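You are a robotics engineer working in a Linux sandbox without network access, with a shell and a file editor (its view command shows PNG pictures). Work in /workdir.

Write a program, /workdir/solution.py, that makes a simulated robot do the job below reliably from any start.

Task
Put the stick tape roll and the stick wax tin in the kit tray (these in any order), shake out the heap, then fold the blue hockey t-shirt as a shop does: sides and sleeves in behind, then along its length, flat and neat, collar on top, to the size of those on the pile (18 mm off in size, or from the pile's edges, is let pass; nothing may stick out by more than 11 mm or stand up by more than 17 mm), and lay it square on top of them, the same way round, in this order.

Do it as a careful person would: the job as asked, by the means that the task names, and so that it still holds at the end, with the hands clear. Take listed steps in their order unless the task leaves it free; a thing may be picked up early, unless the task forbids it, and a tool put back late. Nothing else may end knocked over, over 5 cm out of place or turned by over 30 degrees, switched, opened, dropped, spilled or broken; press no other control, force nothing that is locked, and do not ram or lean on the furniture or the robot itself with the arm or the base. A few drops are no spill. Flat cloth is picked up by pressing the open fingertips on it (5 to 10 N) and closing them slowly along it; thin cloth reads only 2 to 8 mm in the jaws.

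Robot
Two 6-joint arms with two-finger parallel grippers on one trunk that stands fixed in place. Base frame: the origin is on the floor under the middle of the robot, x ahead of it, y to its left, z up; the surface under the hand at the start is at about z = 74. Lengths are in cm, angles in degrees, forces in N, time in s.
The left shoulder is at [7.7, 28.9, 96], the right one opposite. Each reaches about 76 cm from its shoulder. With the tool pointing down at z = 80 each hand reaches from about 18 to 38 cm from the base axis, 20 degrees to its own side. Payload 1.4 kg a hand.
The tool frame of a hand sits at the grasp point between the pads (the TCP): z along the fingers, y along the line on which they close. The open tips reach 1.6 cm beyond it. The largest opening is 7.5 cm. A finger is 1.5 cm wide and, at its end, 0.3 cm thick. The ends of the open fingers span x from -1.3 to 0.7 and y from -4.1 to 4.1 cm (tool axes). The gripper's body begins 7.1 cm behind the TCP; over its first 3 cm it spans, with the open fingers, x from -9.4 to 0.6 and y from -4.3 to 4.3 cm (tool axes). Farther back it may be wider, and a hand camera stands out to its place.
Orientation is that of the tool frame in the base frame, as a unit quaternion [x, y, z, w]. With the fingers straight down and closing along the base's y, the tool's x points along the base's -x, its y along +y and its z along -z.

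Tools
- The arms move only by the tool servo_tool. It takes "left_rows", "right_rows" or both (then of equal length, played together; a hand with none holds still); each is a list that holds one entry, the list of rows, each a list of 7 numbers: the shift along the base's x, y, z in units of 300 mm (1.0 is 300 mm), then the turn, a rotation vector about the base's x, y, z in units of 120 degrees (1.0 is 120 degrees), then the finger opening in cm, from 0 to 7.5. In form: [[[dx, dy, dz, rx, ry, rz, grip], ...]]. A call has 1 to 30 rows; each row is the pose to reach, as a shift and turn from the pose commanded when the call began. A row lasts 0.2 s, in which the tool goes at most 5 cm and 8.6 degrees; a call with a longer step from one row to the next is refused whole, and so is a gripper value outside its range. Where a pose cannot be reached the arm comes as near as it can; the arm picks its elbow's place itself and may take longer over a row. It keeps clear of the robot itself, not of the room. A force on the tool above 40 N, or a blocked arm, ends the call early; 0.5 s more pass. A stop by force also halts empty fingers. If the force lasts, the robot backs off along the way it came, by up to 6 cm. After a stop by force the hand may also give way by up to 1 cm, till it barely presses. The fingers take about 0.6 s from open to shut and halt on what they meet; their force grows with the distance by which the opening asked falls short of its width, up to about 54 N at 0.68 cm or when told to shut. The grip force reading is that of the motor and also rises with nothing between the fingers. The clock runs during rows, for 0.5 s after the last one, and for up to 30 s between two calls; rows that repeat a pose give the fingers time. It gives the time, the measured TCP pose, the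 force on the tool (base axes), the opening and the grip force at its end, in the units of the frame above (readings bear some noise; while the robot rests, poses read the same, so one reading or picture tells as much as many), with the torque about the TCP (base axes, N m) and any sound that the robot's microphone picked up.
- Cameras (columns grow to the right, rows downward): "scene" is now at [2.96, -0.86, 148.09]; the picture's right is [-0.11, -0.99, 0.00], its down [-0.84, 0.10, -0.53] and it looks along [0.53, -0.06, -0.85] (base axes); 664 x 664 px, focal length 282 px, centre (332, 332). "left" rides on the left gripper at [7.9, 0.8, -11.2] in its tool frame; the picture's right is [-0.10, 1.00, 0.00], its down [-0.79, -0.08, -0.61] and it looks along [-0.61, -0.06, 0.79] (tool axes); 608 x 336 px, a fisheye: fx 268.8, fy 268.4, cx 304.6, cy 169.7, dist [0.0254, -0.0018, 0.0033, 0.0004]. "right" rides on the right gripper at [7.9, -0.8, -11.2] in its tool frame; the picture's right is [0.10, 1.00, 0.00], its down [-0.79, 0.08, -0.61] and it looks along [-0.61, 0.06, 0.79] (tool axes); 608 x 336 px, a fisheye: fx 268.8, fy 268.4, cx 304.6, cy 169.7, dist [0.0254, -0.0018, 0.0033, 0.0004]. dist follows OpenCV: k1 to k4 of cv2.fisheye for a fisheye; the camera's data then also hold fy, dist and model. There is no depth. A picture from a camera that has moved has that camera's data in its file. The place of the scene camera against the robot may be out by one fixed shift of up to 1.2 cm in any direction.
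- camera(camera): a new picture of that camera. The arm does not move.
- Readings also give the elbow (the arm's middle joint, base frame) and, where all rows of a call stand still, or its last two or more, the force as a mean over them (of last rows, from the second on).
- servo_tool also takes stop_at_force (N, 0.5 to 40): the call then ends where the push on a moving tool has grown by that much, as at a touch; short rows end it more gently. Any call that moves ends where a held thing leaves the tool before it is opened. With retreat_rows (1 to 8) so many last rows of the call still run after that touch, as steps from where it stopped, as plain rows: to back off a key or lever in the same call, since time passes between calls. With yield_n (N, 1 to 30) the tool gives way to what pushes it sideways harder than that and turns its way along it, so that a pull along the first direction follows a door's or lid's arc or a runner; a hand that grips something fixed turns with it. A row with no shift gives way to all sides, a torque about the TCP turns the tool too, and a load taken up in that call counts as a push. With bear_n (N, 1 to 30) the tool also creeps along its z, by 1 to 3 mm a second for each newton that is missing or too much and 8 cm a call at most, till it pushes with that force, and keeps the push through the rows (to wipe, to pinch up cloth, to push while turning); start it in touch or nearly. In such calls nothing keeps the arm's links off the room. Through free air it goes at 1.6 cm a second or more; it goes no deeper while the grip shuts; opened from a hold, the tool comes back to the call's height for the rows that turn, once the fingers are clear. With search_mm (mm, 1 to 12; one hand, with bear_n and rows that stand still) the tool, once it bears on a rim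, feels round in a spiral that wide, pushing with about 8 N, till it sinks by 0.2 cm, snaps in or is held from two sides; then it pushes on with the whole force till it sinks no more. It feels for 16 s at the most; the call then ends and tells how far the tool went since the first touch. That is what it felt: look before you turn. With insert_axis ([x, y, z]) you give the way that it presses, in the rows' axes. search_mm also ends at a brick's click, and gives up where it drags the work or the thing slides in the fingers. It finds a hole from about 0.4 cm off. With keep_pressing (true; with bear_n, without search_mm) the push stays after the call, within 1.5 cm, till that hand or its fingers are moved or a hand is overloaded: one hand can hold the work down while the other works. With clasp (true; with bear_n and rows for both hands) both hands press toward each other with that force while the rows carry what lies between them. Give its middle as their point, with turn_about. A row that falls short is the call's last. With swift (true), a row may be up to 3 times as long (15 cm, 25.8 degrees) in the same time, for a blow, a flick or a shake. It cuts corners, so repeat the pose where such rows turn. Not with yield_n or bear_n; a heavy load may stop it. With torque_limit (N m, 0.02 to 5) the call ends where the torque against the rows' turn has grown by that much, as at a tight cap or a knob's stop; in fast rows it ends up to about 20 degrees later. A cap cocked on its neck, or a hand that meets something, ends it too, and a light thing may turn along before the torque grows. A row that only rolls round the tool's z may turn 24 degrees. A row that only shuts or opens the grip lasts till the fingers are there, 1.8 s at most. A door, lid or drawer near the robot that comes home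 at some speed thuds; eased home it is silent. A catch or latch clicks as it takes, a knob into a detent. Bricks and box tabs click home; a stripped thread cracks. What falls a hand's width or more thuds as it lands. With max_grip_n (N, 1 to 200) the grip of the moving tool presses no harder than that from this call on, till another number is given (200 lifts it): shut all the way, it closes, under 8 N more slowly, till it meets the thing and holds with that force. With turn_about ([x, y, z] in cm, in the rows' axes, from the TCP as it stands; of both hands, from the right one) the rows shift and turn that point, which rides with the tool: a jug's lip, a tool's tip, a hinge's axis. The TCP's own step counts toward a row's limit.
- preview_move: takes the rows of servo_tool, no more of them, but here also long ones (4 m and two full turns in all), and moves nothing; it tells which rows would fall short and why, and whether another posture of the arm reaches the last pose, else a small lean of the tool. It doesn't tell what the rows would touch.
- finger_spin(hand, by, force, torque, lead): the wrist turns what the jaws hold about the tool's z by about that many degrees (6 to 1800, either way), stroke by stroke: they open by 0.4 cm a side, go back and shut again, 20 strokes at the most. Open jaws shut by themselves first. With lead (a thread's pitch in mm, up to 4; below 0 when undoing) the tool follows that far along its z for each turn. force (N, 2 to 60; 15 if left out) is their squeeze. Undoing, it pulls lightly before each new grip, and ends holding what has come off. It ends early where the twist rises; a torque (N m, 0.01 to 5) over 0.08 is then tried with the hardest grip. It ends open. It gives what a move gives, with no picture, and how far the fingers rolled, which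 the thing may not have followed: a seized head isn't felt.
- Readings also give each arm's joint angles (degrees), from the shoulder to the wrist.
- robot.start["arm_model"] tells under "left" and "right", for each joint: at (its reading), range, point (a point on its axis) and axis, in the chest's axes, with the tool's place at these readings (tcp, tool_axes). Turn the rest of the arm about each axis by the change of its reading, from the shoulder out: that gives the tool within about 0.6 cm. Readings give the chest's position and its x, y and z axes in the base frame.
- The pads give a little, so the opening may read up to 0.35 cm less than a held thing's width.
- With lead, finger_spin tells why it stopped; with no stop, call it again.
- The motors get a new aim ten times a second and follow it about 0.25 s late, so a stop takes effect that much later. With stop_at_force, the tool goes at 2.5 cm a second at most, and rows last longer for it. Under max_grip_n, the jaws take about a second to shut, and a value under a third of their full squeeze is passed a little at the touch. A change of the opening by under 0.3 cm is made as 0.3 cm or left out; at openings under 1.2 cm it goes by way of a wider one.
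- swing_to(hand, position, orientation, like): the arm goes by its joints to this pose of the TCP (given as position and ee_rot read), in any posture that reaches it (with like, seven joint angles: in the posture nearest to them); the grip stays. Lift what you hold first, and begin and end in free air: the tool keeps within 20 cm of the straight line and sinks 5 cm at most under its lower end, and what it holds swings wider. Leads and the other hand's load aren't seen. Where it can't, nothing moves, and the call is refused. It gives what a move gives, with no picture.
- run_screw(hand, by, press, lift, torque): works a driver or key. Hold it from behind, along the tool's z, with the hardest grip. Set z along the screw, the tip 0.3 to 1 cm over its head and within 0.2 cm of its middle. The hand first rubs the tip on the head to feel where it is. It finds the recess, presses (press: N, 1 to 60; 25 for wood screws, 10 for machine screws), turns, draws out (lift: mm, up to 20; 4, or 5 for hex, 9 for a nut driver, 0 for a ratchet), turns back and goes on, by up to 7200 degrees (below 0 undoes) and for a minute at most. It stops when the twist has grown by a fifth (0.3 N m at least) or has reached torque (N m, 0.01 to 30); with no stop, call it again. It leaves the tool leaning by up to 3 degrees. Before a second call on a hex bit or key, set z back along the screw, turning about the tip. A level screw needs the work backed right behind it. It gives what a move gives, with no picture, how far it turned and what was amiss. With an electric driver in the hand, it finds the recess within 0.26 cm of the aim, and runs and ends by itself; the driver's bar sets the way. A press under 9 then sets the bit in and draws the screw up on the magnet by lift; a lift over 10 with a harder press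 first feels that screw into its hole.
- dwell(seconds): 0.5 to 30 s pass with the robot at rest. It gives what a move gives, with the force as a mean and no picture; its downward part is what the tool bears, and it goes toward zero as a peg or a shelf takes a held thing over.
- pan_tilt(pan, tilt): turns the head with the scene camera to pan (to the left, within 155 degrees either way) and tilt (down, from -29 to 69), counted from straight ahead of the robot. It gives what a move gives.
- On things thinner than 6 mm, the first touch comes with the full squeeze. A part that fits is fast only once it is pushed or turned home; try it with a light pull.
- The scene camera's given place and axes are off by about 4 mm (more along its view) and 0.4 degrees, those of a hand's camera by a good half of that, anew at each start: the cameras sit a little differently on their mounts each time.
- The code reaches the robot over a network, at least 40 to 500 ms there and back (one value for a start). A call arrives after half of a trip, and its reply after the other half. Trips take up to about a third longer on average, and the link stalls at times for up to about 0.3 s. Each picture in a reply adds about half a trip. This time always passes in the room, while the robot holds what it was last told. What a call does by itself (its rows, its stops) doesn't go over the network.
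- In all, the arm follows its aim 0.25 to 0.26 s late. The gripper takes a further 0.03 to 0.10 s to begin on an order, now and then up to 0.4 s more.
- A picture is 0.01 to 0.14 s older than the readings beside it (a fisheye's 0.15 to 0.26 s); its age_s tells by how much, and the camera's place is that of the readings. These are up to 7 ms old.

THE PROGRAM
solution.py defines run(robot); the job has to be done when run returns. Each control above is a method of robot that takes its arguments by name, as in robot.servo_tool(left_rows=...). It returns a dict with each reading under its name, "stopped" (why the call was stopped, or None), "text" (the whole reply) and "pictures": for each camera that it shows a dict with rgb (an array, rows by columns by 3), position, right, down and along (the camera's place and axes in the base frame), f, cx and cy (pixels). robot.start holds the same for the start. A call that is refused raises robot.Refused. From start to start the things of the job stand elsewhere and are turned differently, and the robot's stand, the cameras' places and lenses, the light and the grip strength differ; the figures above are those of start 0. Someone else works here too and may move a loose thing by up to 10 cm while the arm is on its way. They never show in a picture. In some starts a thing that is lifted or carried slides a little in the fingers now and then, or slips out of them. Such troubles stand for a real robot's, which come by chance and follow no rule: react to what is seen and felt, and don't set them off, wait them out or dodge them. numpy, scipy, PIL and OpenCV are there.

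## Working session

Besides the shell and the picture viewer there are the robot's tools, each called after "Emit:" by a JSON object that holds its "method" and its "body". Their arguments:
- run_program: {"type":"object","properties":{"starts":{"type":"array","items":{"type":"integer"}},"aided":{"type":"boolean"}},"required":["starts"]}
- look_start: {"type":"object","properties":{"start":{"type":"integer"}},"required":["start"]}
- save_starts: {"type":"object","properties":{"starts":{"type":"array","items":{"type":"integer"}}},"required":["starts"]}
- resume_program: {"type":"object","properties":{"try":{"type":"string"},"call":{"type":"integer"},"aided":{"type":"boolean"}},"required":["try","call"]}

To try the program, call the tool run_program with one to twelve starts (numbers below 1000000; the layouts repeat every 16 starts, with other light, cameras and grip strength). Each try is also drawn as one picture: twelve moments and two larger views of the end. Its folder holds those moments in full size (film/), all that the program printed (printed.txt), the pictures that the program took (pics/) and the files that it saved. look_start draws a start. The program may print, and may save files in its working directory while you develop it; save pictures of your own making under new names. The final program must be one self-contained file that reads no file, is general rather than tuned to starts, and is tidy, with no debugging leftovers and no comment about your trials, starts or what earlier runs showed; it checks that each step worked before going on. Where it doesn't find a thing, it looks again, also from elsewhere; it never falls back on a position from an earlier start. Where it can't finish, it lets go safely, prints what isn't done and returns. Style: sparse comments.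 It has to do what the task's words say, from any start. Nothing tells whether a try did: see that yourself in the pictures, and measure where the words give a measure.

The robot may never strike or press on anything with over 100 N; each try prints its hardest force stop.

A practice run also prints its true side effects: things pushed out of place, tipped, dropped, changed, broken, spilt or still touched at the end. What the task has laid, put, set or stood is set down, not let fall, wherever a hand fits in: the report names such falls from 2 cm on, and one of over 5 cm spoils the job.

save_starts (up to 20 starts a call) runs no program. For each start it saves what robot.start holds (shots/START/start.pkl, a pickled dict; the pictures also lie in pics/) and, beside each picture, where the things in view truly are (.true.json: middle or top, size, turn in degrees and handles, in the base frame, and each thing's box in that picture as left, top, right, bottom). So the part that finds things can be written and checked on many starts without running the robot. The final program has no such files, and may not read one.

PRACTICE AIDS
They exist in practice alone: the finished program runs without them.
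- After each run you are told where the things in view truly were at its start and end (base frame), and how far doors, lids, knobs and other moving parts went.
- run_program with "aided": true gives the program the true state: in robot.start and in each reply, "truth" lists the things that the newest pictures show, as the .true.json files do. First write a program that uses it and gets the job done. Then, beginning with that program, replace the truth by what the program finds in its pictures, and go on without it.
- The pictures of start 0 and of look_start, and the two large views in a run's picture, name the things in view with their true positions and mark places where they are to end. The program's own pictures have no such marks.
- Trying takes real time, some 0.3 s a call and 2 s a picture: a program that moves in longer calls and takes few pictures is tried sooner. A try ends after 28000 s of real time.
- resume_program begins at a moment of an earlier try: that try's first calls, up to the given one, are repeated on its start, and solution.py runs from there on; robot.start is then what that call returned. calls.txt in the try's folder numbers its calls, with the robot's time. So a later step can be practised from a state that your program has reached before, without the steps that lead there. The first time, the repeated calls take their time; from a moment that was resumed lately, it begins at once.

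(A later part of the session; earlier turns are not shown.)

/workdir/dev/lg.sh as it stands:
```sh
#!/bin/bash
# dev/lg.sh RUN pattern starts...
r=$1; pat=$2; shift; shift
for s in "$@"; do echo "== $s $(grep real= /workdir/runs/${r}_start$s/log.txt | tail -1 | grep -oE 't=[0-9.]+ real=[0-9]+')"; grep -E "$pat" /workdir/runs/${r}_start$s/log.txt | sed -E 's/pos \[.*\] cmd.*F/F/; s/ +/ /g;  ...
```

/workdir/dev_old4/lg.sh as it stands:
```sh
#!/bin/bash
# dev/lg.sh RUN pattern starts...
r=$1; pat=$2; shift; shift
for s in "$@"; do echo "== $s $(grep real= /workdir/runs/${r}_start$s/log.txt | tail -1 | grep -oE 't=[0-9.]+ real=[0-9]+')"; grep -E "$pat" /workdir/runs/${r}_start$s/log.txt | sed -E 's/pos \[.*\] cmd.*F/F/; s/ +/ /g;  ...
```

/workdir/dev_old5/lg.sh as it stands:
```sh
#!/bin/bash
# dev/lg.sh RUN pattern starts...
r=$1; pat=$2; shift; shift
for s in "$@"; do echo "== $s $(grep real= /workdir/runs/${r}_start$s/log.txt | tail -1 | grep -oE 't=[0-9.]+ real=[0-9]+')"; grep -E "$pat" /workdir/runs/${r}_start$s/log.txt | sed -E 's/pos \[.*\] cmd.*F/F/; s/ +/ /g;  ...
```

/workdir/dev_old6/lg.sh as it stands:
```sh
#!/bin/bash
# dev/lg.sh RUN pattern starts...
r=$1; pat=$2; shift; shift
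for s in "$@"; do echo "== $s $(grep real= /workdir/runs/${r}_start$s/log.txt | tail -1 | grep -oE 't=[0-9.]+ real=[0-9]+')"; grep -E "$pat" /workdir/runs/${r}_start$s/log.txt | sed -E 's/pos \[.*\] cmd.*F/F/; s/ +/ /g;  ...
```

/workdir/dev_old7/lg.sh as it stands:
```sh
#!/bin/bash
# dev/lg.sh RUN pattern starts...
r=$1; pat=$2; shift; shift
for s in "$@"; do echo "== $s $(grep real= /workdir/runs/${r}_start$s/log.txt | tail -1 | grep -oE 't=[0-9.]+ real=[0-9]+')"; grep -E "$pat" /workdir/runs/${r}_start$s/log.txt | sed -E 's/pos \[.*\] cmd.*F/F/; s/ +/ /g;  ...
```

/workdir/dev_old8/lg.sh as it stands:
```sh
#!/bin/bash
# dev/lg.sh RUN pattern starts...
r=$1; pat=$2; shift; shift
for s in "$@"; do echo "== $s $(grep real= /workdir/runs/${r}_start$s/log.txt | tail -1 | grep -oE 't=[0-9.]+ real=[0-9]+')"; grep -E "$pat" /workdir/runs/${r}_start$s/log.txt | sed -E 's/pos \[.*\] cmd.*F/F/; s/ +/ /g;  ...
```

```bash
cd /workdir/dev; cat things.py
```

```text
# ---------------------------------------------------------------- tape roll and wax tin

GRASP_Z = TABLE + 2.3
HEAD = (-18, 55)


def on_table(A, spare=0.0):
    return (GRID[..., 0] > A.edge - spare) & (GRID[..., 1] < A.end + spare - 1)


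def overhang(A):
    return np.abs(GRID[..., 0] - A.edge + 3) < 3


def look_for(A, find):
    """find(view) in the usual view, then with the arms farther off, then with the head turned."""
    A.park(angle=85 if A.packet else 50)
    found = find(A.scene())
    if found is None:
        A.park(angle=85)
        for pan, tilt in (HEAD, (15, 50), (-45, 50), (0, 69), (-15, 35)):
            A.robot.pan_tilt(pan=pan, tilt=tilt)
            found = find(A.scene())
            if found is not None:
                break
        A.robot.pan_tilt(pan=HEAD[0], tilt=HEAD[1])
    return found


def choose_slot(tray, hand, taken):
    """A place in the tray, in its own axes, that leaves room for the other thing."""
    slots = np.array([(a, b) for a in np.arange(-4, 4.1, 0.5) for b in np.arange(-1.6, 1.7, 0.8)])
    far = stretch_to(hand, tray(*slots.T))
    cost = 0.4 * np.maximum(far - 61, 0) ** 2 + np.abs(slots[:, 1]) + 1.5 * np.maximum(np.abs(slots[:, 0]) - 3.5, 0)
    others = slots if taken is None else tray.local(taken)[None]
    total = cost[:, None] + (cost if taken is None else 0) + 2.0 * np.maximum(7.2 - norm(slots[:, None] - others), 0) ** 2
    i, j = np.unravel_index(total.argmin(), total.shape)
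    return slots[j if taken is None and far[j] > far[i] else i]


def holding_point(p, R, z):
    return xyz(p - 0.6 * R[:2, 2] + 0.3 * R[:2, 0], z)


def plan_carry(hand, p, target, obstacles):
    """Cost and tool axes for taking a round thing at p and for setting it down, still level, at target."""
    room, options = outside_by(obstacles), []
    for pitch in range(0, 46, 5):
        puts = [(tip, tool(radial(hand, target), pitch + tip)) for tip in (0, 5, 10, 15) if pitch + tip <= 50]
        puts = [(tip, R) for tip, R in puts if min(margin(hand, holding_point(target, R, GRASP_Z + h), R) for h in (0.5, 5)) >= 3]
        for off in range(-75, 76, 15) if puts else ():
            take = tool(radial(hand, p) + off, pitch)
            at = holding_point(p, take, GRASP_Z)
            if min(margin(hand, at + h * UP, take) for h in (0, 6)) >= 3:
                *fingers, camera = sample(room, to_cell([p + 4.2 * take[:2, 1], p - 4.2 * take[:2, 1], (at + take @ CAMERA)[:2]]), 9)
                cost = (0.1 * pitch + 0.6 * puts[0][0] + 0.03 * abs(off) + 4 * sum(max(2.0 - f, 0) for f in fingers)
                        + 0.15 * max(pitch - 25, 0) * max(4.0 - max(camera, 0), 0))
                options.append((cost, take, puts[0][1]))
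    return min(options, key=lambda o: o[0], default=None)


def come_down(A, hand, name, p, find, grasp, R, opening):
    """Steers the open fingers by the hand's camera, in which find(view) tells p anew, to the place grasp(p)."""
    A.travel({hand: (grasp(p + A.offset[hand]) + 5.5 * UP, R, opening)}, clear=TABLE + 14)
    for look in range(4):
        A.last = A.robot.dwell(seconds=0.5)
        seen = find(A.close_up(hand))
        if seen is None or norm(seen - p) > 3.5:
            raise Trouble(f'the {name} is not where it was')
        miss = grasp(seen) + 3.0 * UP - A.pos(hand)
        log('  seen', seen - p, 'miss', miss)  # DEV
        if look and abs(miss @ R[:, 1]) < 0.4 and norm(miss) < 1.0:
            break
        A.move(hand, A.cmd[hand][0] + miss, n=3)
    A.offset[hand] = seen - p
    A.move(hand, A.cmd[hand][0] + miss - 3.0 * UP, n=4, stop_at_force=14)
    if A.pos(hand)[2] > grasp(seen)[2] + 1.2:
        raise Trouble(f'a finger came down on the {name}')


def take_round(A, hand, name, p, take):
    near = on_table(A, 0.5) & (norm(GRID - p) < 18)
    come_down(A, hand, name, p, lambda view: find_round(view, name, near), lambda p: holding_point(p, take, GRASP_Z), take, 7.5)
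    A.move(hand, grip=0, max_grip_n=36)
    state(A, hand, 'gripped')  # DEV
    if abs(A.width(hand) - ROUND[name][1]) > 0.8:
        raise Trouble(f'the {name} is not in the fingers')


def put_round(A, hand, name, slot, take, put):
    size, level = ROUND[name][1], A.pos(hand)[2]
    for _ in range(3):
        over = holding_point(A.tray(*slot) + A.offset[hand], put, level + 5.5)
        A.travel({hand: (over, leaned(hand, over, put), 0)}, clear=level + 5.5)
        seen = find_tray(A.scene(), on_table(A), A.tray)
        log('  tray', A.tray.o, A.tray.yaw, seen and (seen.o, seen.yaw))  # DEV
        if seen is not None and norm(seen(*slot) - A.tray(*slot)) < 1.5:
            break
        A.tray = look_for(A, lambda view: find_tray(view, on_table(A))) or A.tray
        slot = slot if norm(A.tray(*slot) - over[:2]) < norm(A.tray(*-slot) - over[:2]) else -slot
        put = rot(UP, radial(hand, A.tray(*slot)) - yaw_of(put)) @ put
    rest = level + 0.5 + 2.5 * abs(take[2, 2] - put[2, 2])
    for share in (1, 0.4):
        if abs(A.width(hand) - size) > 1.0:
            raise Trouble(f'the {name} slipped out')
        low = holding_point(A.tray(*slot * share) + A.offset[hand], put, rest) + A.cmd[hand][0] - A.pos(hand)
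        put = leaned(hand, low + 4.5 * UP, put, 1.0)
        A.move(hand, low + 4.5 * UP, put, n=2)
        A.move(hand, low, n=5, stop_at_force=10)
        state(A, hand, 'put')  # DEV
        if A.pos(hand)[2] < rest + 1.2:
            break
        A.move(hand, xyz(A.cmd[hand][0], rest + 4.5), n=2)
    else:
        raise Trouble(f'the {name} does not go down in the tray')
    A.move(hand, grip=min(size + 1.0, 7.5), max_grip_n=200)
    over = A.cmd[hand][0] + 8 * UP - 2 * xyz(put[:, 2], 0)
    A.move(hand, over, leaned(hand, over, put), n=4)


def clutter(A, view):
    return (view.plan('blue') | view.plan('teal', ROUND_TOP) | view.plan('dark', ROUND_TOP - 1)) & on_table(A)


def tray_grips(T):
    """Places on the tray's walls, each with the heading of its wall."""
    for turn in (0, 90, 180, 270):
        W, (length, width) = Frame(T.o, T.yaw + turn), TRAY[::-1] if turn % 180 else TRAY
        yield from (Frame(W(3.5 - length / 2, s * (width / 2 - 0.3)), W.yaw) for s in (1, -1))


def slide_tray(A, goals):
    """Takes the tray by a wall and slides it to the handiest of the goals."""
    T, hand, options = A.tray, 'left', []
    room = outside_by(clutter(A, A.scene()) & (distance_to_box(T, TRAY, GRID) > 0.5))

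    def grasp(p, R):
        return xyz(p, TABLE + 1.7) - TIP * R[:, 2]

    for G in (Frame(goal.o, T.yaw + wrap(goal.yaw + k - T.yaw)) for goal in goals for k in (0, 180)):
        swept = [box_corners(Frame(T.o + (G.o - T.o) * t, T.yaw + (G.yaw - T.yaw) * t), TRAY, [0]) for t in np.linspace(0.1, 1, 10)]
        bump = beyond(2.0, sample(room, to_cell(np.concatenate(swept)), 9).min())
        for ends in zip(tray_grips(T), tray_grips(G)):
            off = [abs(wrap(W.yaw - radial(hand, W.o))) for W in ends]
            for pitch in range(0, 50, 3) if max(off) < 80 else ():
                poses = [(grasp(W.o + A.offset[hand], tool(W.yaw, pitch)), tool(W.yaw, pitch)) for W in ends]
                if all(margin(hand, p + d, R) >= 2.5 for p, R in poses for d in ((1, 0, 0), 5.5 * UP)):
                    options.append((pitch + 0.2 * sum(off) + 0.1 * abs(G.yaw - T.yaw) + 15 * bump, pitch, G, *ends))
                    break
    if not options:
        raise Trouble('the tray is out of reach')
    _, pitch, G, start, end = min(options, key=lambda o: o[0])
    log('TRAY', T.o, T.yaw, 'to', G.o, G.yaw, 'grip', start.o, start.yaw, end.o, end.yaw, 'pitch', pitch, 'cost', _)  # DEV

    def find(view):
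        seen = find_tray(view, on_table(A, 2), T)
        return seen and Frame(seen.o, T.yaw + wrap(seen.yaw - T.yaw, 180))(*T.local(start.o))

    R = tool(start.yaw, pitch)
    come_down(A, hand, 'tray', start.o, find, lambda p: grasp(p, R), R, 4.0)
    A.tray_home = A.tray_home or T
    A.move(hand, grip=0, n=2)
    state(A, hand, 'wall')  # DEV
    if 0.03 < A.width(hand) < 1.5:
        at, rows = A.cmd[hand][0], []
        for t in through([[0], [1]], 2 / max(norm(G.o - T.o), 4))[:, 0]:
            W, axes = Frame(T.o + (G.o - T.o) * t, T.yaw + (G.yaw - T.yaw) * t), rot(UP, (G.yaw - T.yaw) * t) @ R
            rows.append((at + grasp(W(*T.local(start.o)), axes) - grasp(start.o, R), axes, 0))
        A.play({hand: rows})
        state(A, hand, 'slid')  # DEV
    A.move(hand, grip=3.0)
    over = A.cmd[hand][0] + 7 * UP
    A.move(hand, over, leaned(hand, over, A.cmd[hand][1]), n=3)


def bring_tray(A, goals):
    """Tells whether the tray is seen at one of the goals in the end."""
    for attempt in range(5):
        A.tray = look_for(A, lambda view: find_tray(view, on_table(A)))
        log('tray at', A.tray and (A.tray.o, A.tray.yaw), [t for t in getattr(A, 'truth', None) or [] if 'tray' in t['name']])  # DEV
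        if A.tray and any(norm(A.tray.o - G.o) < 2.8 and abs(wrap(A.tray.yaw - G.yaw, 180)) < 15 for G in goals):
            return True
        try:
            if A.tray and attempt < 4:
                slide_tray(A, goals)
        except Trouble as trouble:
            print('Trying again:', trouble)
            log('TROUBLE', trouble)  # DEV
    return False


def in_the_way(tray):
    return tray is not None and box_corners(tray, TRAY, [0])[:, 1].min() < 24


def clear_tray(A):
    """Slides the tray to the left, to be put back at the end. Tells whether it did."""
    places = [Frame((x, min(29 + half, A.end - 2 - half)), yaw) for x in (62, 66) for yaw, half in ((0, TRAY[1] / 2), (90, TRAY[0] / 2))]
    return in_the_way(A.tray) and bring_tray(A, [G for G in places if not in_the_way(Frame(G.o - [0, 2], G.yaw))])


def stow(A, name, p, taken):
    view = A.scene()
    obstacles = (clutter(A, view) | view.plan('yellow', TABLE + 2)) & (norm(GRID - p) > ROUND[name][1] / 2 + 1.2)
    options = []
    for hand in SIDE:
        slot = choose_slot(A.tray, hand, taken)
        plan = plan_carry(hand, p, A.tray(*slot), obstacles)
        options += [(*plan, hand, slot)] if plan else []
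    if (not options or stretch_to('left', A.tray.o) > 59.5) and clear_tray(A):
        return
    if not options:
        raise Trouble(f'no arm reaches both the {name} and the tray')
    _, take, put, hand, slot = min(options, key=lambda o: o[0])
    log(name, hand, p, slot, 'take', take[:, 2], 'put', put[:, 2])  # DEV
    try:
        take_round(A, hand, name, p, take)
        put_round(A, hand, name, slot, take, put)
    except Trouble:
        if A.grip[hand] == 0:
            if A.width(hand) > 2:
                A.travel({hand: (holding_point(p + A.offset[hand], take, GRASP_Z + 1.5), take, 0)}, clear=GRASP_Z + 5.5)
                A.move(hand, xyz(A.cmd[hand][0], GRASP_Z), n=3, stop_at_force=10)
            A.move(hand, grip=7.5, max_grip_n=200)
        raise


def stow_both(A):
    """Returns the names of the things that are not seen in the tray."""
    for attempt in range(10):
        A.tray = look_for(A, lambda view: find_tray(view, on_table(A)))
        places = {name: look_for(A, lambda view: find_round(view, name, on_table(A, -0.5))) for name in ROUND}
        places = {name: p for name, p in places.items() if p is not None and A.tray}
        inside = {name: p for name, p in places.items() if distance_to_box(A.tray, np.subtract(TRAY, ROUND[name][1]), p) < 0.5}
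        left = [name for name in places if name not in inside]
        log('things', A.tray and A.tray.o, places)  # DEV
        if len(inside) == len(ROUND) or attempt == 9 or (attempt > 1 and not left):
            return [name for name in ROUND if name not in inside]
        try:
            if left:
                name = left[attempt % len(left)]
                stow(A, name, places[name], next(iter(inside.values()), None))
        except Trouble as trouble:
            print('Trying again:', trouble)
            log('TROUBLE', trouble)  # DEV
```

```bash
cd /workdir; ls runs/028_start{42,46,73,32,40,71,45}/tags | grep -E "look|:" | tr '\n' ' '; cat /tmp/s3.py; cat dev/show.py; cat dev/all.py
```

```text
runs/028_start32/tags: 0084_look_scene.json 0084_look_scene.png 0259_look_scene.json 0259_look_scene.png 0304_look_scene.json 0304_look_scene.png 0331_look_scene.json 0331_look_scene.png 0367_look_scene.json 0367_look_scene.png 0408_look_scene.json 0408_look_scene.png 0445_look_scene.json 0445_look_scene.png 0461_look_scene.json 0461_look_scene.png 0509_look_scene.json 0509_look_scene.png runs/028_start40/tags: 0075_look_scene.json 0075_look_scene.png 0100_look_scene.json 0100_look_scene.png 0285_look_scene.json 0285_look_scene.png 0333_look_scene.json 0333_look_scene.png 0367_look_scene.json 0367_look_scene.png 0397_look_scene.json 0397_look_scene.png 0443_look_scene.json 0443_look_scene.png 0483_look_scene.json 0483_look_scene.png 0498_look_scene.json 0498_look_scene.png 0544_look_scene.json 0544_look_scene.png runs/028_start42/tags: 0068_look_scene.json 0068_look_scene.png 0094_look_scene.json 0094_look_scene.png 0201_look_scene.json 0201_look_scene.png 0269_look_scene.json 0269_look_scene.png 0311_look_scene.json 0311_look_scene.png 0349_look_scene.json 0349_look_scene.png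 0409_look_scene.json 0409_look_scene.png 0457_look_scene.json 0457_look_scene.png 0525_look_scene.json 0525_look_scene.png runs/028_start45/tags: 0083_look_scene.json 0083_look_scene.png 0347_look_scene.json 0347_look_scene.png 0364_look_scene.json 0364_look_scene.png 0370_look_scene.json 0370_look_scene.png 0386_look_scene.json 0386_look_scene.png runs/028_start46/tags: 0089_look_scene.json 0089_look_scene.png 0181_look_scene.json 0181_look_scene.png 0243_look_scene.json 0243_look_scene.png 0289_look_scene.json 0289_look_scene.png 0357_look_scene.json 0357_look_scene.png 0389_look_scene.json 0389_look_scene.png 0427_look_scene.json 0427_look_scene.png 0456_look_scene.json 0456_look_scene.png 0505_look_scene.json 0505_look_scene.png 0517_look_scene.json 0517_look_scene.png 0528_look_scene.json 0528_look_scene.png 0540_look_scene.json 0540_look_scene.png runs/028_start71/tags: 0050_look_scene.json 0050_look_scene.png 0069_look_scene.json 0069_look_scene.png 0118_look_scene.json 0118_look_scene.png 0181_look_scene.json 0181_look_scene.png 0214_look_scene.json 0214_look_scene.png 0270_look_scene.json 0270_look_scene.png 0306_look_scene.json 0306_look_scene.png 0320_look_scene.json 0320_look_scene.png 0365_look_scene.json 0365_look_scene.png 0416_look_scene.json 0416_look_scene.png 0447_look_scene.json 0447_look_scene.png 0469_look_scene.json 0469_look_scene.png 0492_look_scene.json 0492_look_scene.png runs/028_start73/tags: 0057_look_scene.json 0057_look_scene.png 0078_look_scene.json 0078_look_scene.png 0167_look_scene.json 0167_look_scene.png 0243_look_scene.json 0243_look_scene.png 0278_look_scene.json 0278_look_scene.png 0315_look_scene.json 0315_look_scene.png 0360_look_scene.json 0360_look_scene.png 0434_look_scene.json 0434_look_scene.png 0511_look_scene.json 0511_look_scene.png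 import sys,re,os
os.environ['MODS']='lib vis things moves fold heap tow dbg main'
exec(open('/workdir/dev/all.py').read())
from util import *
OPT={}
log=lambda *a: print('   ',*[round(x,2) if isinstance(x,float) else x for x in a])
class A: pass
for f in sys.argv[1:]:
    pic=load(f); view=View(pic); A.edge,A.end=find_table(view); A.pile=find_pile(view); A.tray=None
    print(f); r=open_step(A,view,view.cloth(0.4),[]); print('   ->',r and r[0].__name__)
import sys
exec(open('/workdir/dev/all.py').read())
from util import *
import os
cols=int(sys.argv[1]); ims=[];labs=[]
box=eval(os.environ.get('BOX','(15,85,-65,15)')); res=float(os.environ.get('RES',0.25)); skip=int(os.environ.get('SKIP',1)); only=os.environ.get('ONLY','')
w=int((box[3]-box[2])/res)
for d in sys.argv[2:]:
    fs=[f for f in sorted(glob.glob(d+'/pics/*.png')) if '/000_' not in f and only in f.split('/')[-1]][skip:] if os.path.isdir(d) else [d]
    if 'PICK' in os.environ: fs=[fs[i] for i in eval(os.environ['PICK']) if -len(fs)<=i<len(fs)]
    for f in fs:
        p=load(f)
        if 'scene' in f and 'RAW' in os.environ:
            x0,y0,x1,y1=eval(os.environ['RAW']); im=cv2.resize(p['rgb'][y0:y1,x0:x1],(w,w*(y1-y0)//(x1-x0)),interpolation=cv2.INTER_CUBIC)
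        else:
            im=plan_view(p,z=float(os.environ.get('Z',74.3)),box=box,res=res) if 'scene' in f else cv2.resize(p['rgb'],(w,w*336//608),interpolation=cv2.INTER_AREA)
        ims.append(im); labs.append(f.split('start')[-1].split('/')[0]+' '+f.split('/')[-1][:-4])
    while os.path.isdir(d) and len(ims)%cols and 'FLOW' not in os.environ: ims.append(np.zeros((2,2,3),np.uint8)); labs.append('')
sheet(ims,cols,'/workdir/v/a.png',labs)
import os,sys
sys.path.insert(0,'/workdir/dev')
from util import *
__name__='lib'
for _f in os.environ.get('MODS','lib vis dbg').split():
    exec(compile(open(f'/workdir/dev/{_f}.py').read(),_f+'.py','exec'))
def hand_pose(pic,side):
    """tool pose from the camera's"""
    s=1 if side=='left' else -1
    C=np.array([[-0.10*s,1,0],[-0.79,-0.08*s,-0.61],[-0.61,-0.06*s,0.79]]).T
    U,_,V=np.linalg.svd(C); C=U@V
    R=np.stack([pic['right'],pic['down'],pic['along']],1)@C.T
    return pic['position']-R@np.array([7.9,0.8*s,-11.2]),R
def truth0(i):
    return {t['name']:t for t in json.load(open(f'/workdir/shots/{i%16}/pics/000_scene.true.json'))['things']}
def plan_view(pic, z=TABLE, box=(10, 100, -105, 55), res=0.2):
    xs = np.arange(box[1], box[0], -res); ys = np.arange(box[3], box[2], -res)
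    P = np.stack(np.broadcast_arrays(xs[:, None], ys[None, :], np.float64(z)), -1)
    V=View.__new__(View); V.pic=pic
    uv = V.pixel(P).astype(np.float32)
    return cv2.remap(pic['rgb'], uv[..., 0], uv[..., 1], cv2.INTER_CUBIC)
np.set_printoptions(precision=1,suppress=True,linewidth=180)
PARK={h:(xyz(base_of(h)+28*dirv(80*s),96),tool(80*s)) for h,s in SIDE.items()}
def parked(i): return load(sorted(glob.glob(f'/workdir/runs/00[45]_start{i%16}/pics/*scene.png'))[-1])
```

```bash
cd /workdir; W=170 dev/lg.sh 028 'MARK|LAID|BODY|TROUBLE' 42 46 73 32 40 71 | cut -c1-150 | head -150
```

```text
== 42 t=609.9 real=5604
MARK shake_out 52
MARK shake_out 68
MARK spread 110
LAID 42 [22. -6.5] 11.5 [0.47, 6.60]
LAID 70 [21.8 -6.3] 11.5 [-0.37, 4.17]
BODY [21.3 -6.4] 4.0 1.03 sleeves [2.4 2.5] hem 33.9 collar 2.82
MARK tug_sleeves 141
BODY [18.3 -4.9] 1.0 0.91 sleeves [9.5 7.5] hem 24.0 collar 3.9
MARK tug_sleeves 161
BODY [17.5 -5.6] 0.0 1.13 sleeves [12.1 6.3] hem 21.0 collar 3.5
MARK tug_hem 181
BODY [17.6 -5.5] -0.25 1.21 sleeves [9.9 6.9] hem 34.15 collar 3.62
MARK lay_again 216
MARK spread 239
LAID 42 [23.6 -4.7] 2.0 [3.96, 0.33]
LAID 70 [23.4 -4.7] 1.25 [5.29, -1.12]
BODY [21.7 -4.6] 2.5 0.97 sleeves [ 5.1 -0.5] hem 33.95 collar 3.22
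MARK lay_again 269
== 46 t=648.0 real=5916
MARK shake_out 71
MARK spread 113
LAID 42 [27.6 -1.9] 4.25 [1.17, 2.09]
LAID 70 [27.5 -2.2] 4.75 [-0.17, 3.42]
BODY [27. -1.9] 2.5 0.96 sleeves [0.2 2.9] hem 33.9 collar 3.75
MARK lay_again 146
MARK spread 169
LAID 42 [26.9 -3. ] 8.0 [0.42, 3.15]
LAID 70 [26.6 -3.3] 7.75 [1.22, 4.75]
BODY [26.6 -2.8] 1.0 0.94 sleeves [4.2 3.5] hem 34.15 collar 2.73
MARK tug_sleeves 205
BODY [25. -6.7] 5.5 1.14 sleeves [8.8 6.4] hem 18.7 collar 3.26
MARK tug_sleeves 223
BODY [25. -7.6] 5.5 1.18 sleeves [9. 7.7] hem 31.95 collar 3.94
MARK tug_hem 244
BODY [23.5 -6.8] 2.5 0.74 sleeves [10.3 6.9] hem 34.25 collar 4.07
MARK fold_first_side 262
MARK fold_second_side 294
TROUBLE the t-shirt is not where it was
MARK fold_second_side 299
TROUBLE the t-shirt is not where it was
MARK fold_second_side 304
TROUBLE the t-shirt is not where it was
MARK shake_out 309
== 73 t=572.5 real=5481
MARK lay_again 47
MARK lay_again 63
MARK spread 120
LAID 42 [22.8 -3.5] 3.25 [6.93, 0.02]
LAID 70 [21.9 -3.9] 6.75 [2.69, 2.10]
BODY [21.6 -2.5] 2.5 1.03 sleeves [4.3 1.6] hem 33.35 collar 3.27
MARK tug_sleeves 154
BODY [19.6 -6.4] 5.75 1.08 sleeves [7.1 3.9] hem 36.4 collar 3.69
MARK tug_sleeves 172
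BODY [19.5 -7.3] 6.0 1.13 sleeves [9.5 4.1] hem 36.4 collar 2.96
MARK lay_again 196
MARK spread 219
LAID 42 [22.1 -3.3] 4.25 [5.23, 0.57]
LAID 70 [21.9 -2.8] 4.25 [4.11, 1.88]
BODY [21.4 -2.4] 0.0 0.86 sleeves [6.2 1. ] hem 34.15 collar 3.0
MARK lay_again 253
MARK spread 300
== 32 t=559.3 real=5479
TROUBLE the wax tin is not where it was
MARK shake_out 74
MARK spread 160
LAID 42 [27.1 -4.5] 8.5 [3.10, 9.42]
BODY [28.3 -4. ] -0.25 0.94 sleeves [7.3 7.4] hem 34.15 collar 2.62
MARK tug_sleeves 187
BODY [27.1 -3.6] -0.5 0.8 sleeves [ 9.3 10.7] hem 34.2 collar 2.76
MARK tug_hem 205
BODY [25.8 -3.3] -2.5 0.64 sleeves [8.8 9.6] hem 34.4 collar 3.33
MARK fold_first_side 234
MARK fold_second_side 263
MARK fold_strip 290
MARK fold_strip 298
MARK measure_packet 326
== 40 t=609.2 real=5694
TROUBLE the tape roll is not where it was
MARK shake_out 55
MARK shake_out 71
MARK spread 147
LAID 42 [26.2 -2.2] -5.0 [6.96, 3.34]
BODY [26.2 -2.7] 1.0 1.08 sleeves [5.5 5.6] hem 33.35 collar 1.62
MARK tug_sleeves 171
BODY [25.4 -2.6] 1.0 0.9 sleeves [ 9.3 10.6] hem 30.35 collar 3.14
MARK tug_hem 189
BODY [24.3 -2.3] 1.25 0.6 sleeves [8.3 9.2] hem 34.15 collar 3.37
MARK fold_first_side 207
MARK fold_second_side 233
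MARK fold_strip 258
MARK fold_strip 265
MARK measure_packet 293
== 71 t=559.7 real=5413
MARK lay_again 47
MARK lay_again 63
MARK spread 92
LAID 42 [24. -2.5] -1.5 [4.88, 5.39]
BODY [24. -1.7] 0.0 0.82 sleeves [3.8 5.9] hem 34.05 collar 3.62
MARK tug_sleeves 127
BODY [23. -1.3] -3.0 0.67 sleeves [9.7 9.8] hem 34.55 collar 3.38
MARK fold_first_side 148
MARK fold_second_side 186
MARK fold_strip 212
MARK fold_strip 219
MARK measure_packet 244
MARK square_up 274
MARK square_up 290
MARK square_up 302
MARK square_up 315
```

```bash
cd /workdir; R=runs/028_start; RES=0.17 BOX="(16,82,-38,34)" python3 dev/show.py 4 ${R}42/tags/0269_look_scene.png ${R}42/tags/0525_look_scene.png ${R}46/tags/0243_look_scene.png ${R}46/tags/0357_look_scene.png ${R}73/tags/0243_look_scene.png ${R}73/tags/0434_look_scene.png ${R}32/tags/0304_look_scene.png ${R}40/tags/0285_look_scene.png ${R}71/tags/0181_look_scene.png ${R}32/tags/0367_look_scene.png ${R}40/tags/0367_look_scene.png ${R}71/tags/0214_look_scene.png
```

```text
(no output)
```

View /workdir/v/a.png

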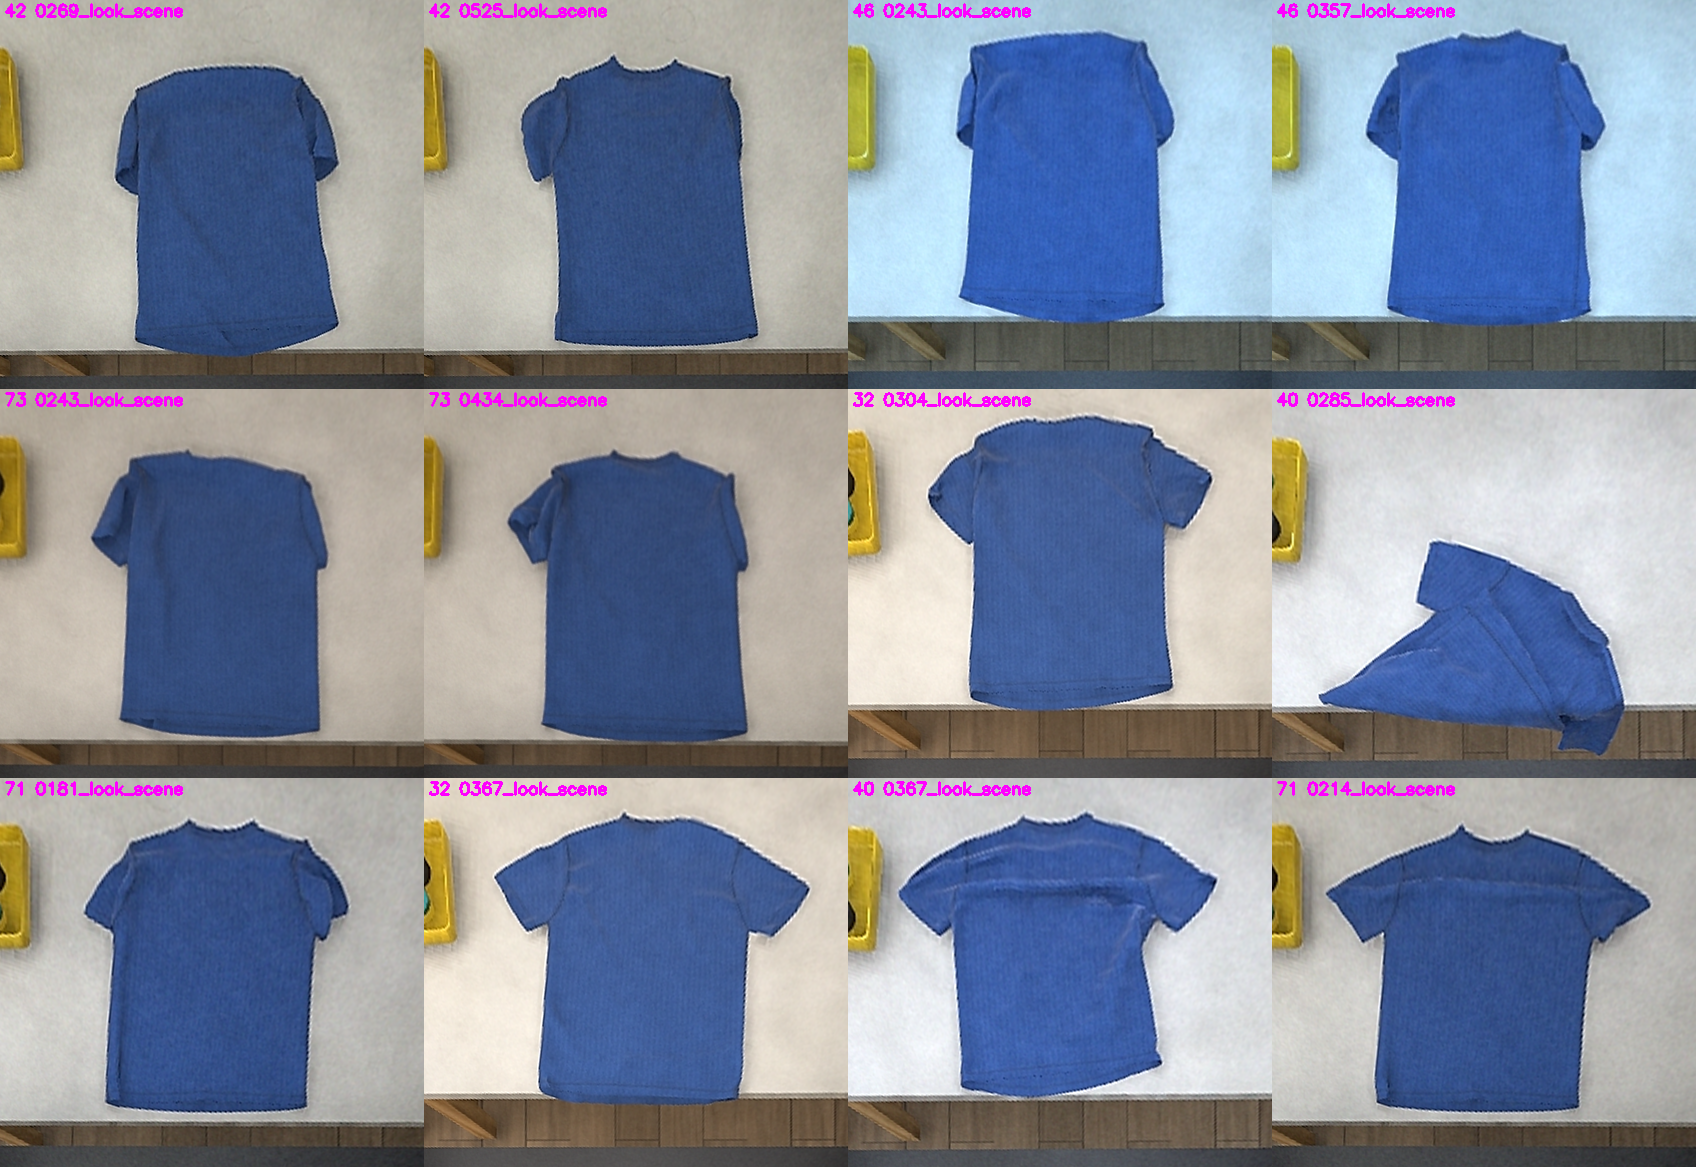

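```bash
cd /workdir; W=150 dev/lg.sh 028 'HELD|LAID|YOKE' 42 46 73 32 40 71 45| cut -c1-120; grep -h -B12 HELD runs/028_start42/log.txt | grep -E "outline|closed|HELD" | cut -c1-170 | head -20
```

```text
== 42 t=609.9 real=5604
YOKE [11.2 16. ] -48.5 0.38 0.0
HELD right [ 44.6 -12.9] -0.0
HELD left [45.1 15.2] 0.0
LAID 42 [22. -6.5] 11.5 [0.47, 6.60]
LAID 70 [21.8 -6.3] 11.5 [-0.37, 4.17]
YOKE [ 6.8 -15.8] 36.75 0.21 0.0
HELD left [44.1 13.8] 0.0
HELD right [ 44.6 -14.1] 0.0
LAID 42 [23.6 -4.7] 2.0 [3.96, 0.33]
LAID 70 [23.4 -4.7] 1.25 [5.29, -1.12]
== 46 t=648.0 real=5916
YOKE [ 8.6 11.5] -42.0 0.36 0.0
HELD right [ 44.4 -14.2] 0.0
HELD left [44. 14.5] -0.0
LAID 42 [27.6 -1.9] 4.25 [1.17, 2.09]
LAID 70 [27.5 -2.2] 4.75 [-0.17, 3.42]
YOKE [14. 12.] -47.0 0.24 0.0
HELD right [ 44. -13.8] 0.0
HELD left [44.4 13.9] 0.0
LAID 42 [26.9 -3. ] 8.0 [0.42, 3.15]
LAID 70 [26.6 -3.3] 7.75 [1.22, 4.75]
== 73 t=572.5 real=5481
YOKE [ 11.8 -20. ] 46.0 0.24 0.0
HELD left [43.4 14.8] 0.0
HELD right [ 44.8 -14.8] 0.0
LAID 42 [22.8 -3.5] 3.25 [6.93, 0.02]
LAID 70 [21.9 -3.9] 6.75 [2.69, 2.10]
YOKE [ 11.3 -18.8] 46.0 0.3 0.0
HELD left [43.6 15. ] 0.0
HELD right [ 45.1 -15.5] 0.0
LAID 42 [22.1 -3.3] 4.25 [5.23, 0.57]
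LAID 70 [21.9 -2.8] 4.25 [4.11, 1.88]
YOKE [ 12.5 -19.8] 47.5 0.51 0.0
HELD left [44.2 14.2] 0.0
HELD right [ 44.2 -15.2] 0.0
== 32 t=559.3 real=5479
YOKE [ 9.8 15.5] -44.5 0.34 0.0
HELD right [ 44.5 -14.9] 0.0
HELD left [45.2 14.7] 0.0
LAID 42 [27.1 -4.5] 8.5 [3.10, 9.42]
== 40 t=609.2 real=5694
YOKE [11.7 18.4] -50.25 0.32 0.0
HELD right [ 44.2 -14. ] -0.0
HELD left [44.9 14.6] -0.0
LAID 42 [26.2 -2.2] -5.0 [6.96, 3.34]
== 71 t=559.7 real=5413
YOKE [13.7 14.9] -47.0 0.29 0.0
HELD right [ 43.6 -15.5] 0.0
HELD left [44. 13.9] 0.0
LAID 42 [24. -2.5] -1.5 [4.88, 5.39]
== 45 t=542.0 real=5502
YOKE [ 8.4 18.7] -48.75 0.38 0.0
YOKE [ 8.8 19.4] -50.5 0.36 0.0
YOKE [ 8.8 19.4] -50.5 0.36 0.0
  outline right at [ 29.3 -26.5] was [0.1 0.4] now [2.1 1.2] misfit 0.06 pitch 0.0 yaw -48.5
  outline right at [ 29.3 -26.5] was [2.1 1.2] now [2.  1.3] misfit 0.16 pitch 0.0 yaw -48.5
closed   t=219.2 real=1893 right tip [ 32.1 -25.2  74.6] cmd [ 31.9 -25.1  75. ] F [0.8, 0.0, -1.0] w 0.22 gf 24.8 
HELD right [ 44.6 -12.9] -0.0
  outline left at [51.1 -7.1] was [0.8 1.8] now [1.6 2.3] misfit 0.13 pitch 29.0 yaw -48.5
  outline left at [51.1 -7.1] was [1.6 2.3] now [2. 2.] misfit 0.18 pitch 29.0 yaw -48.5
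closed   t=231.7 real=2131 left tip [53.8 -5.8 73.4] cmd [53.7 -5.7 73.4] F [-4.1, 2.6, 6.2] w 0.16 gf 52.5 
HELD left [45.1 15.2] 0.0
  outline left at [33.2 22.1] was [0.6 1.2] now [0.8 1.2] misfit 0.1 pitch 0.0 yaw 36.75
  outline left at [33.2 22.1] was [0.8 1.2] now [1.2 1.8] misfit 0.22 pitch 0.0 yaw 36.75
closed   t=475.5 real=4423 left tip [34.8 23.2 74.7] cmd [34.5 23.2 75.1] F [1.4, 0.0, -0.6] w 0.37 gf 18.8 
HELD left [44.1 13.8] 0.0
  outline right at [50.6 -1.3] was [0.  0.7] now [0.5 1.7] misfit 0.11 pitch 18.0 yaw 36.75
  outline right at [50.6 -1.3] was [0.4 1.6] now [-0.1  0.8] misfit 0.14 pitch 18.0 yaw 36.75
closed   t=486.6 real=4548 right tip [51.   0.4 74.4] cmd [50.9  0.5 74.4] F [-4.3, -2.2, 6.9] w 0.32 gf 34.1 
HELD right [ 44.6 -14.1] 0.0
```

```bash
cd /workdir; R=runs/028_start; RAW="(150,150,520,520)" RES=0.17 BOX="(16,82,-38,34)" python3 dev/show.py 4 $(ls ${R}42/tags/*hung*png | head -1) $(ls ${R}42/tags/*laid*png | head -1) $(ls ${R}46/tags/*hung*png | head -1) $(ls ${R}46/tags/*laid*png | head -1) $(ls ${R}71/tags/*hung*png | head -1) $(ls ${R}71/tags/*laid*png | head -1) $(ls ${R}32/tags/*hung*png | head -1) $(ls ${R}32/tags/*laid*png | head -1)
```

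```text
(no output)
```

View /workdir/v/a.png

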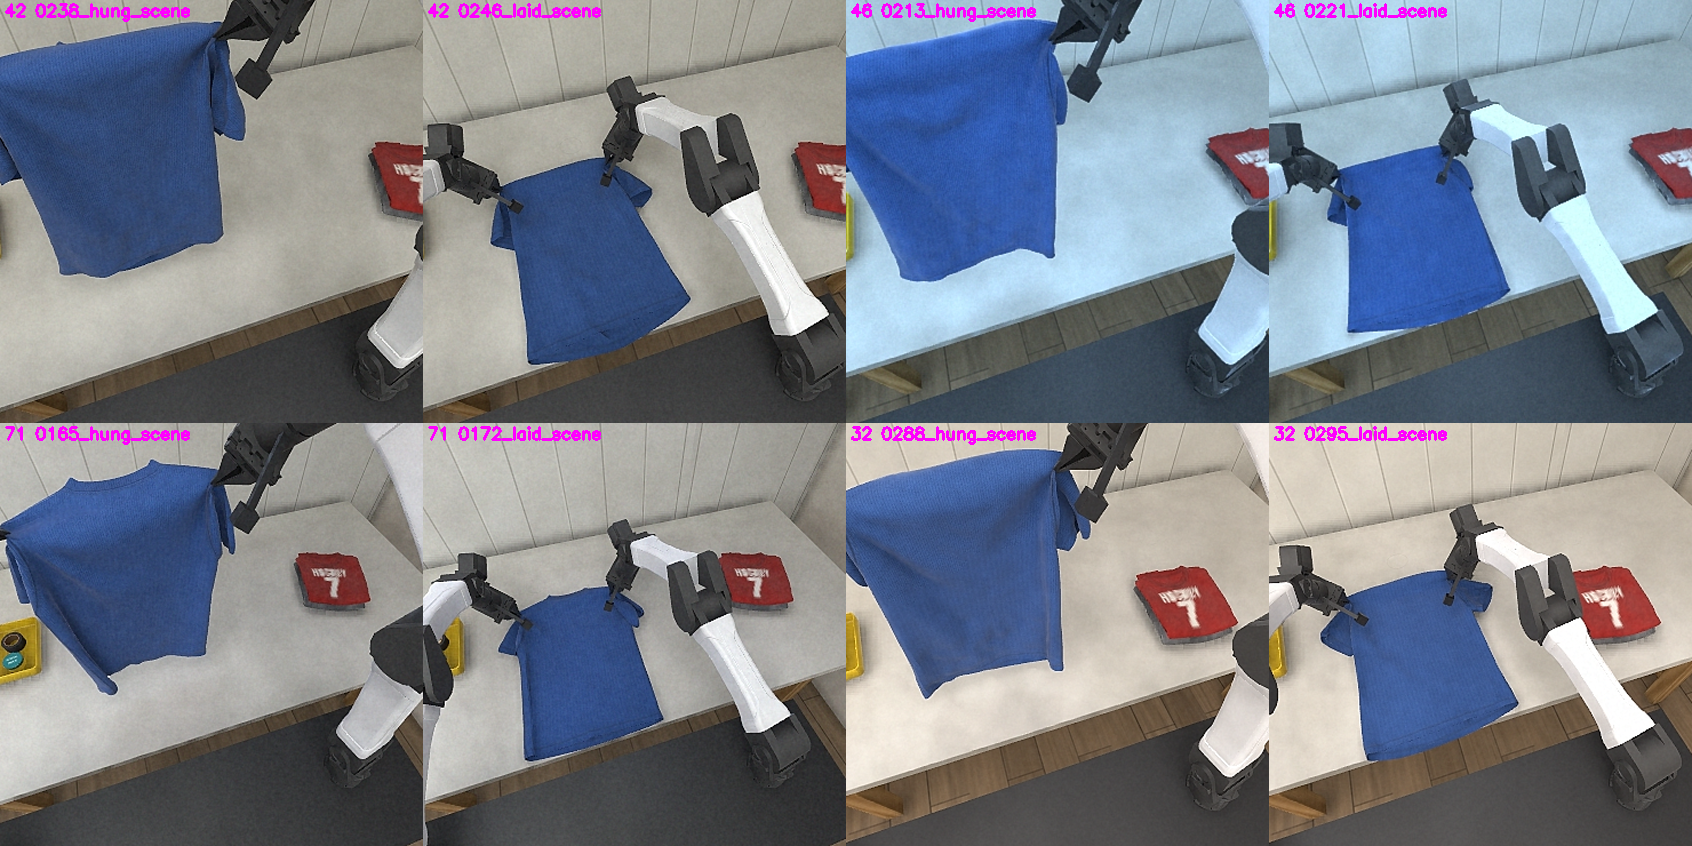

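```bash
cd /workdir; for r in 022 023 024 025 026 027; do echo "-- $r"; grep -H -E "^LAID|^edge" runs/${r}_start*/log.txt | sed 's/runs\///; s/\/log.txt//' | cut -c1-190 | grep -B1 LAID | grep -v '^--' | head -30; done; grep -n "twist" dev_old7/heap.py dev_old6/heap.py | cut -c1-200
```

```text
-- 022
022_start10:edge 23.25 50.25 {'real': 4000, 'tow': ((2.4, 2.4), 7.2, None), 'relay': False, 'ways': [[([(65, 54), (72.5, 48), (71, 41), (0, 7), (0, 3)], 4.5, 0)], [([(71, 50.5)], 4.5, 0), ([
022_start10:LAID [18.7 -2.7] 3.75 misfit 0.4 print 0.0
022_start5:edge 29.25 45.75 {'real': 4000, 'tow': ((1.7, 3.0), 4.6, 90), 'relay': False, 'ways': [[([(65, 54), (72.5, 48), (71, 41), (0, 7), (0, 3)], 4.5, 0)], [([(71, 50.5)], 4.5, 0), ([(73
022_start5:LAID [23.5 -0.3] 0.0 misfit 0.56 print 0.0
022_start5:LAID [23.5 -0.4] 0.0 misfit 0.56 print 0.0
022_start7:edge 24.5 60.0 {'real': 4000, 'tow': ((1.7, 3.0), 4.6, 90), 'relay': True, 'ways': [[([(65, 54), (72.5, 48), (71, 41), (0, 7), (0, 3)], 4.5, 0)], [([(71, 50.5)], 4.5, 0), ([(73, 4
022_start7:LAID [24.5  2.6] -11.0 misfit 0.58 print 0.0
022_start7:LAID [25.  -5.1] 20.0 misfit 0.61 print 0.0
022_start7:LAID [25.  -3.8] 17.75 misfit 0.58 print 0.0
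022_start7:LAID [25.4 -5. ] 19.0 misfit 0.61 print 0.0
022_start7:LAID [24.8  1.8] -8.25 misfit 0.62 print 0.0
022_start7:LAID [24.1 -4.1] 11.5 misfit 0.67 print 0.0
022_start7:LAID [26.1  6.1] -19.0 misfit 0.68 print 0.0
022_start7:LAID [25.9 -5.5] 20.75 misfit 0.71 print 0.0
022_start7:LAID [24.7 -3.8] 18.25 misfit 0.66 print 0.0
022_start7:LAID [25.  -5.2] 19.0 misfit 0.66 print 0.0
022_start8:edge 27.75 56.25 {'real': 4000, 'tow': ((2.4, 2.4), 7.2, None), 'relay': False, 'ways': [[([(65, 54), (72.5, 48), (71, 41), (0, 7), (0, 3)], 4.5, 0)], [([(71, 50.5)], 4.5, 0), ([(
022_start8:LAID [22.  -1.2] 0.0 misfit 1.22 print 0.0
022_start8:LAID [22.1 -6.2] 0.25 misfit 0.96 print 0.0
022_start8:LAID [22.2 -0.2] 1.0 misfit 2.09 print 0.0
022_start9:edge 23.5 60.0 {'real': 4000, 'tow': ((1.7, 3.0), 4.6, 90), 'relay': True, 'ways': [[([(62, 55), (72, 49), (76, 43), (74, 34), (0, 7), (0, 3)], 4.8, 0)], [([(60, 55), (70, 51), (7
022_start9:LAID [23.7  2.9] -12.0 misfit 0.55 print 0.0
022_start9:LAID [23.8 -4.6] 14.75 misfit 0.59 print 0.0
022_start9:LAID [24.7  3.9] -12.0 misfit 0.66 print 0.0
022_start9:LAID [23.9  3.2] -10.0 misfit 0.61 print 0.0
022_start9:LAID [24.5  3.9] -12.0 misfit 0.57 print 0.0
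022_start9:LAID [24.3 -0.8] 2.0 misfit 0.61 print 0.0
022_start9:LAID [24.8 -4. ] 12.0 misfit 0.59 print 0.0
022_start9:LAID [25.1  3.8] -11.0 misfit 0.62 print 0.0
022_start9:LAID [24.4  3.3] -11.0 misfit 0.5 print 0.0
-- 023
023_start5:edge 29.25 45.75 {'real': 4200, 'sides': True, 'press': [(-6, -4), (1, 0), (-7, 5)], 'low': 2.1, 'relay': False, 'ways': [(2.0, 15, 10, 2.2), (3.5, 15, 10, 3.5), (2.0, 14, 7, 1.6)
023_start5:LAID [23.7 -2.2] 0.5 misfit 1.47 print 0.0 tips [65.8 22.7 76.6] [ 65.8 -26.7  76.8]
023_start5:LAID [23.6 -0.9] 0.0 misfit 1.4 print 0.0 tips [66.  22.4 78.3] [ 65.9 -26.   78.1]
023_start7:edge 24.5 60.0 {'real': 4200, 'sides': False, 'press': [(-6, -4), (1, 0), (-7, 5)], 'low': 2.1, 'relay': True, 'ways': [(2.0, 15, 10, 2.2), (3.5, 15, 10, 3.5), (2.0, 14, 7, 1.6)],
023_start7:LAID [22.8 -1.4] 0.0 misfit 1.29 print 0.0 tips [64.7 22.9 76.2] [ 64.9 -27.2  76.2]
023_start7:LAID [23.2 -1.3] -0.25 misfit 1.35 print 0.0 tips [65.2 22.8 78.1] [ 64.8 -26.6  78.3]
023_start7:LAID [22.8 -1.2] 0.0 misfit 1.4 print 0.0 tips [64.8 23.2 76.1] [ 65.  -27.   76.5]
023_start7:LAID [23.5  0.7] -2.0 misfit 1.65 print 0.0 tips [64.6 23.4 76.7] [ 64.3 -27.2  75.6]
023_start7:LAID [23.4 -1.7] 1.25 misfit 1.5 print 0.0 tips [64.5 22.8 78.1] [ 64.  -26.7  77.1]
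023_start7:LAID [23.1 -1.6] 1.0 misfit 1.54 print 0.0 tips [65.1 23.3 76.1] [ 64.6 -27.2  75.7]
023_start9:edge 23.25 60.0 {'real': 4200, 'sides': False, 'press': [(-6, -4), (1, 0), (-7, 5)], 'low': 2.1, 'relay': True, 'ways': [(2.0, 14, 7, 1.6), (3.5, 15, 10, 3.5), (2.0, 15, 10, 2.2)]
023_start9:LAID [22.6 -1.5] 0.0 misfit 1.43 print 0.0 tips [64.5 23.7 75.9] [ 64.6 -27.1  75.8]
023_start9:LAID [22.7 -1.4] 0.0 misfit 1.33 print 0.0 tips [64.7 23.  77.6] [ 64.1 -27.1  77.3]
023_start9:LAID [22.6 -1.6] 0.25 misfit 1.52 print 0.0 tips [64.4 23.6 76.3] [ 63.8 -27.6  75.4]
-- 024
-- 025
-- 026
-- 027
```

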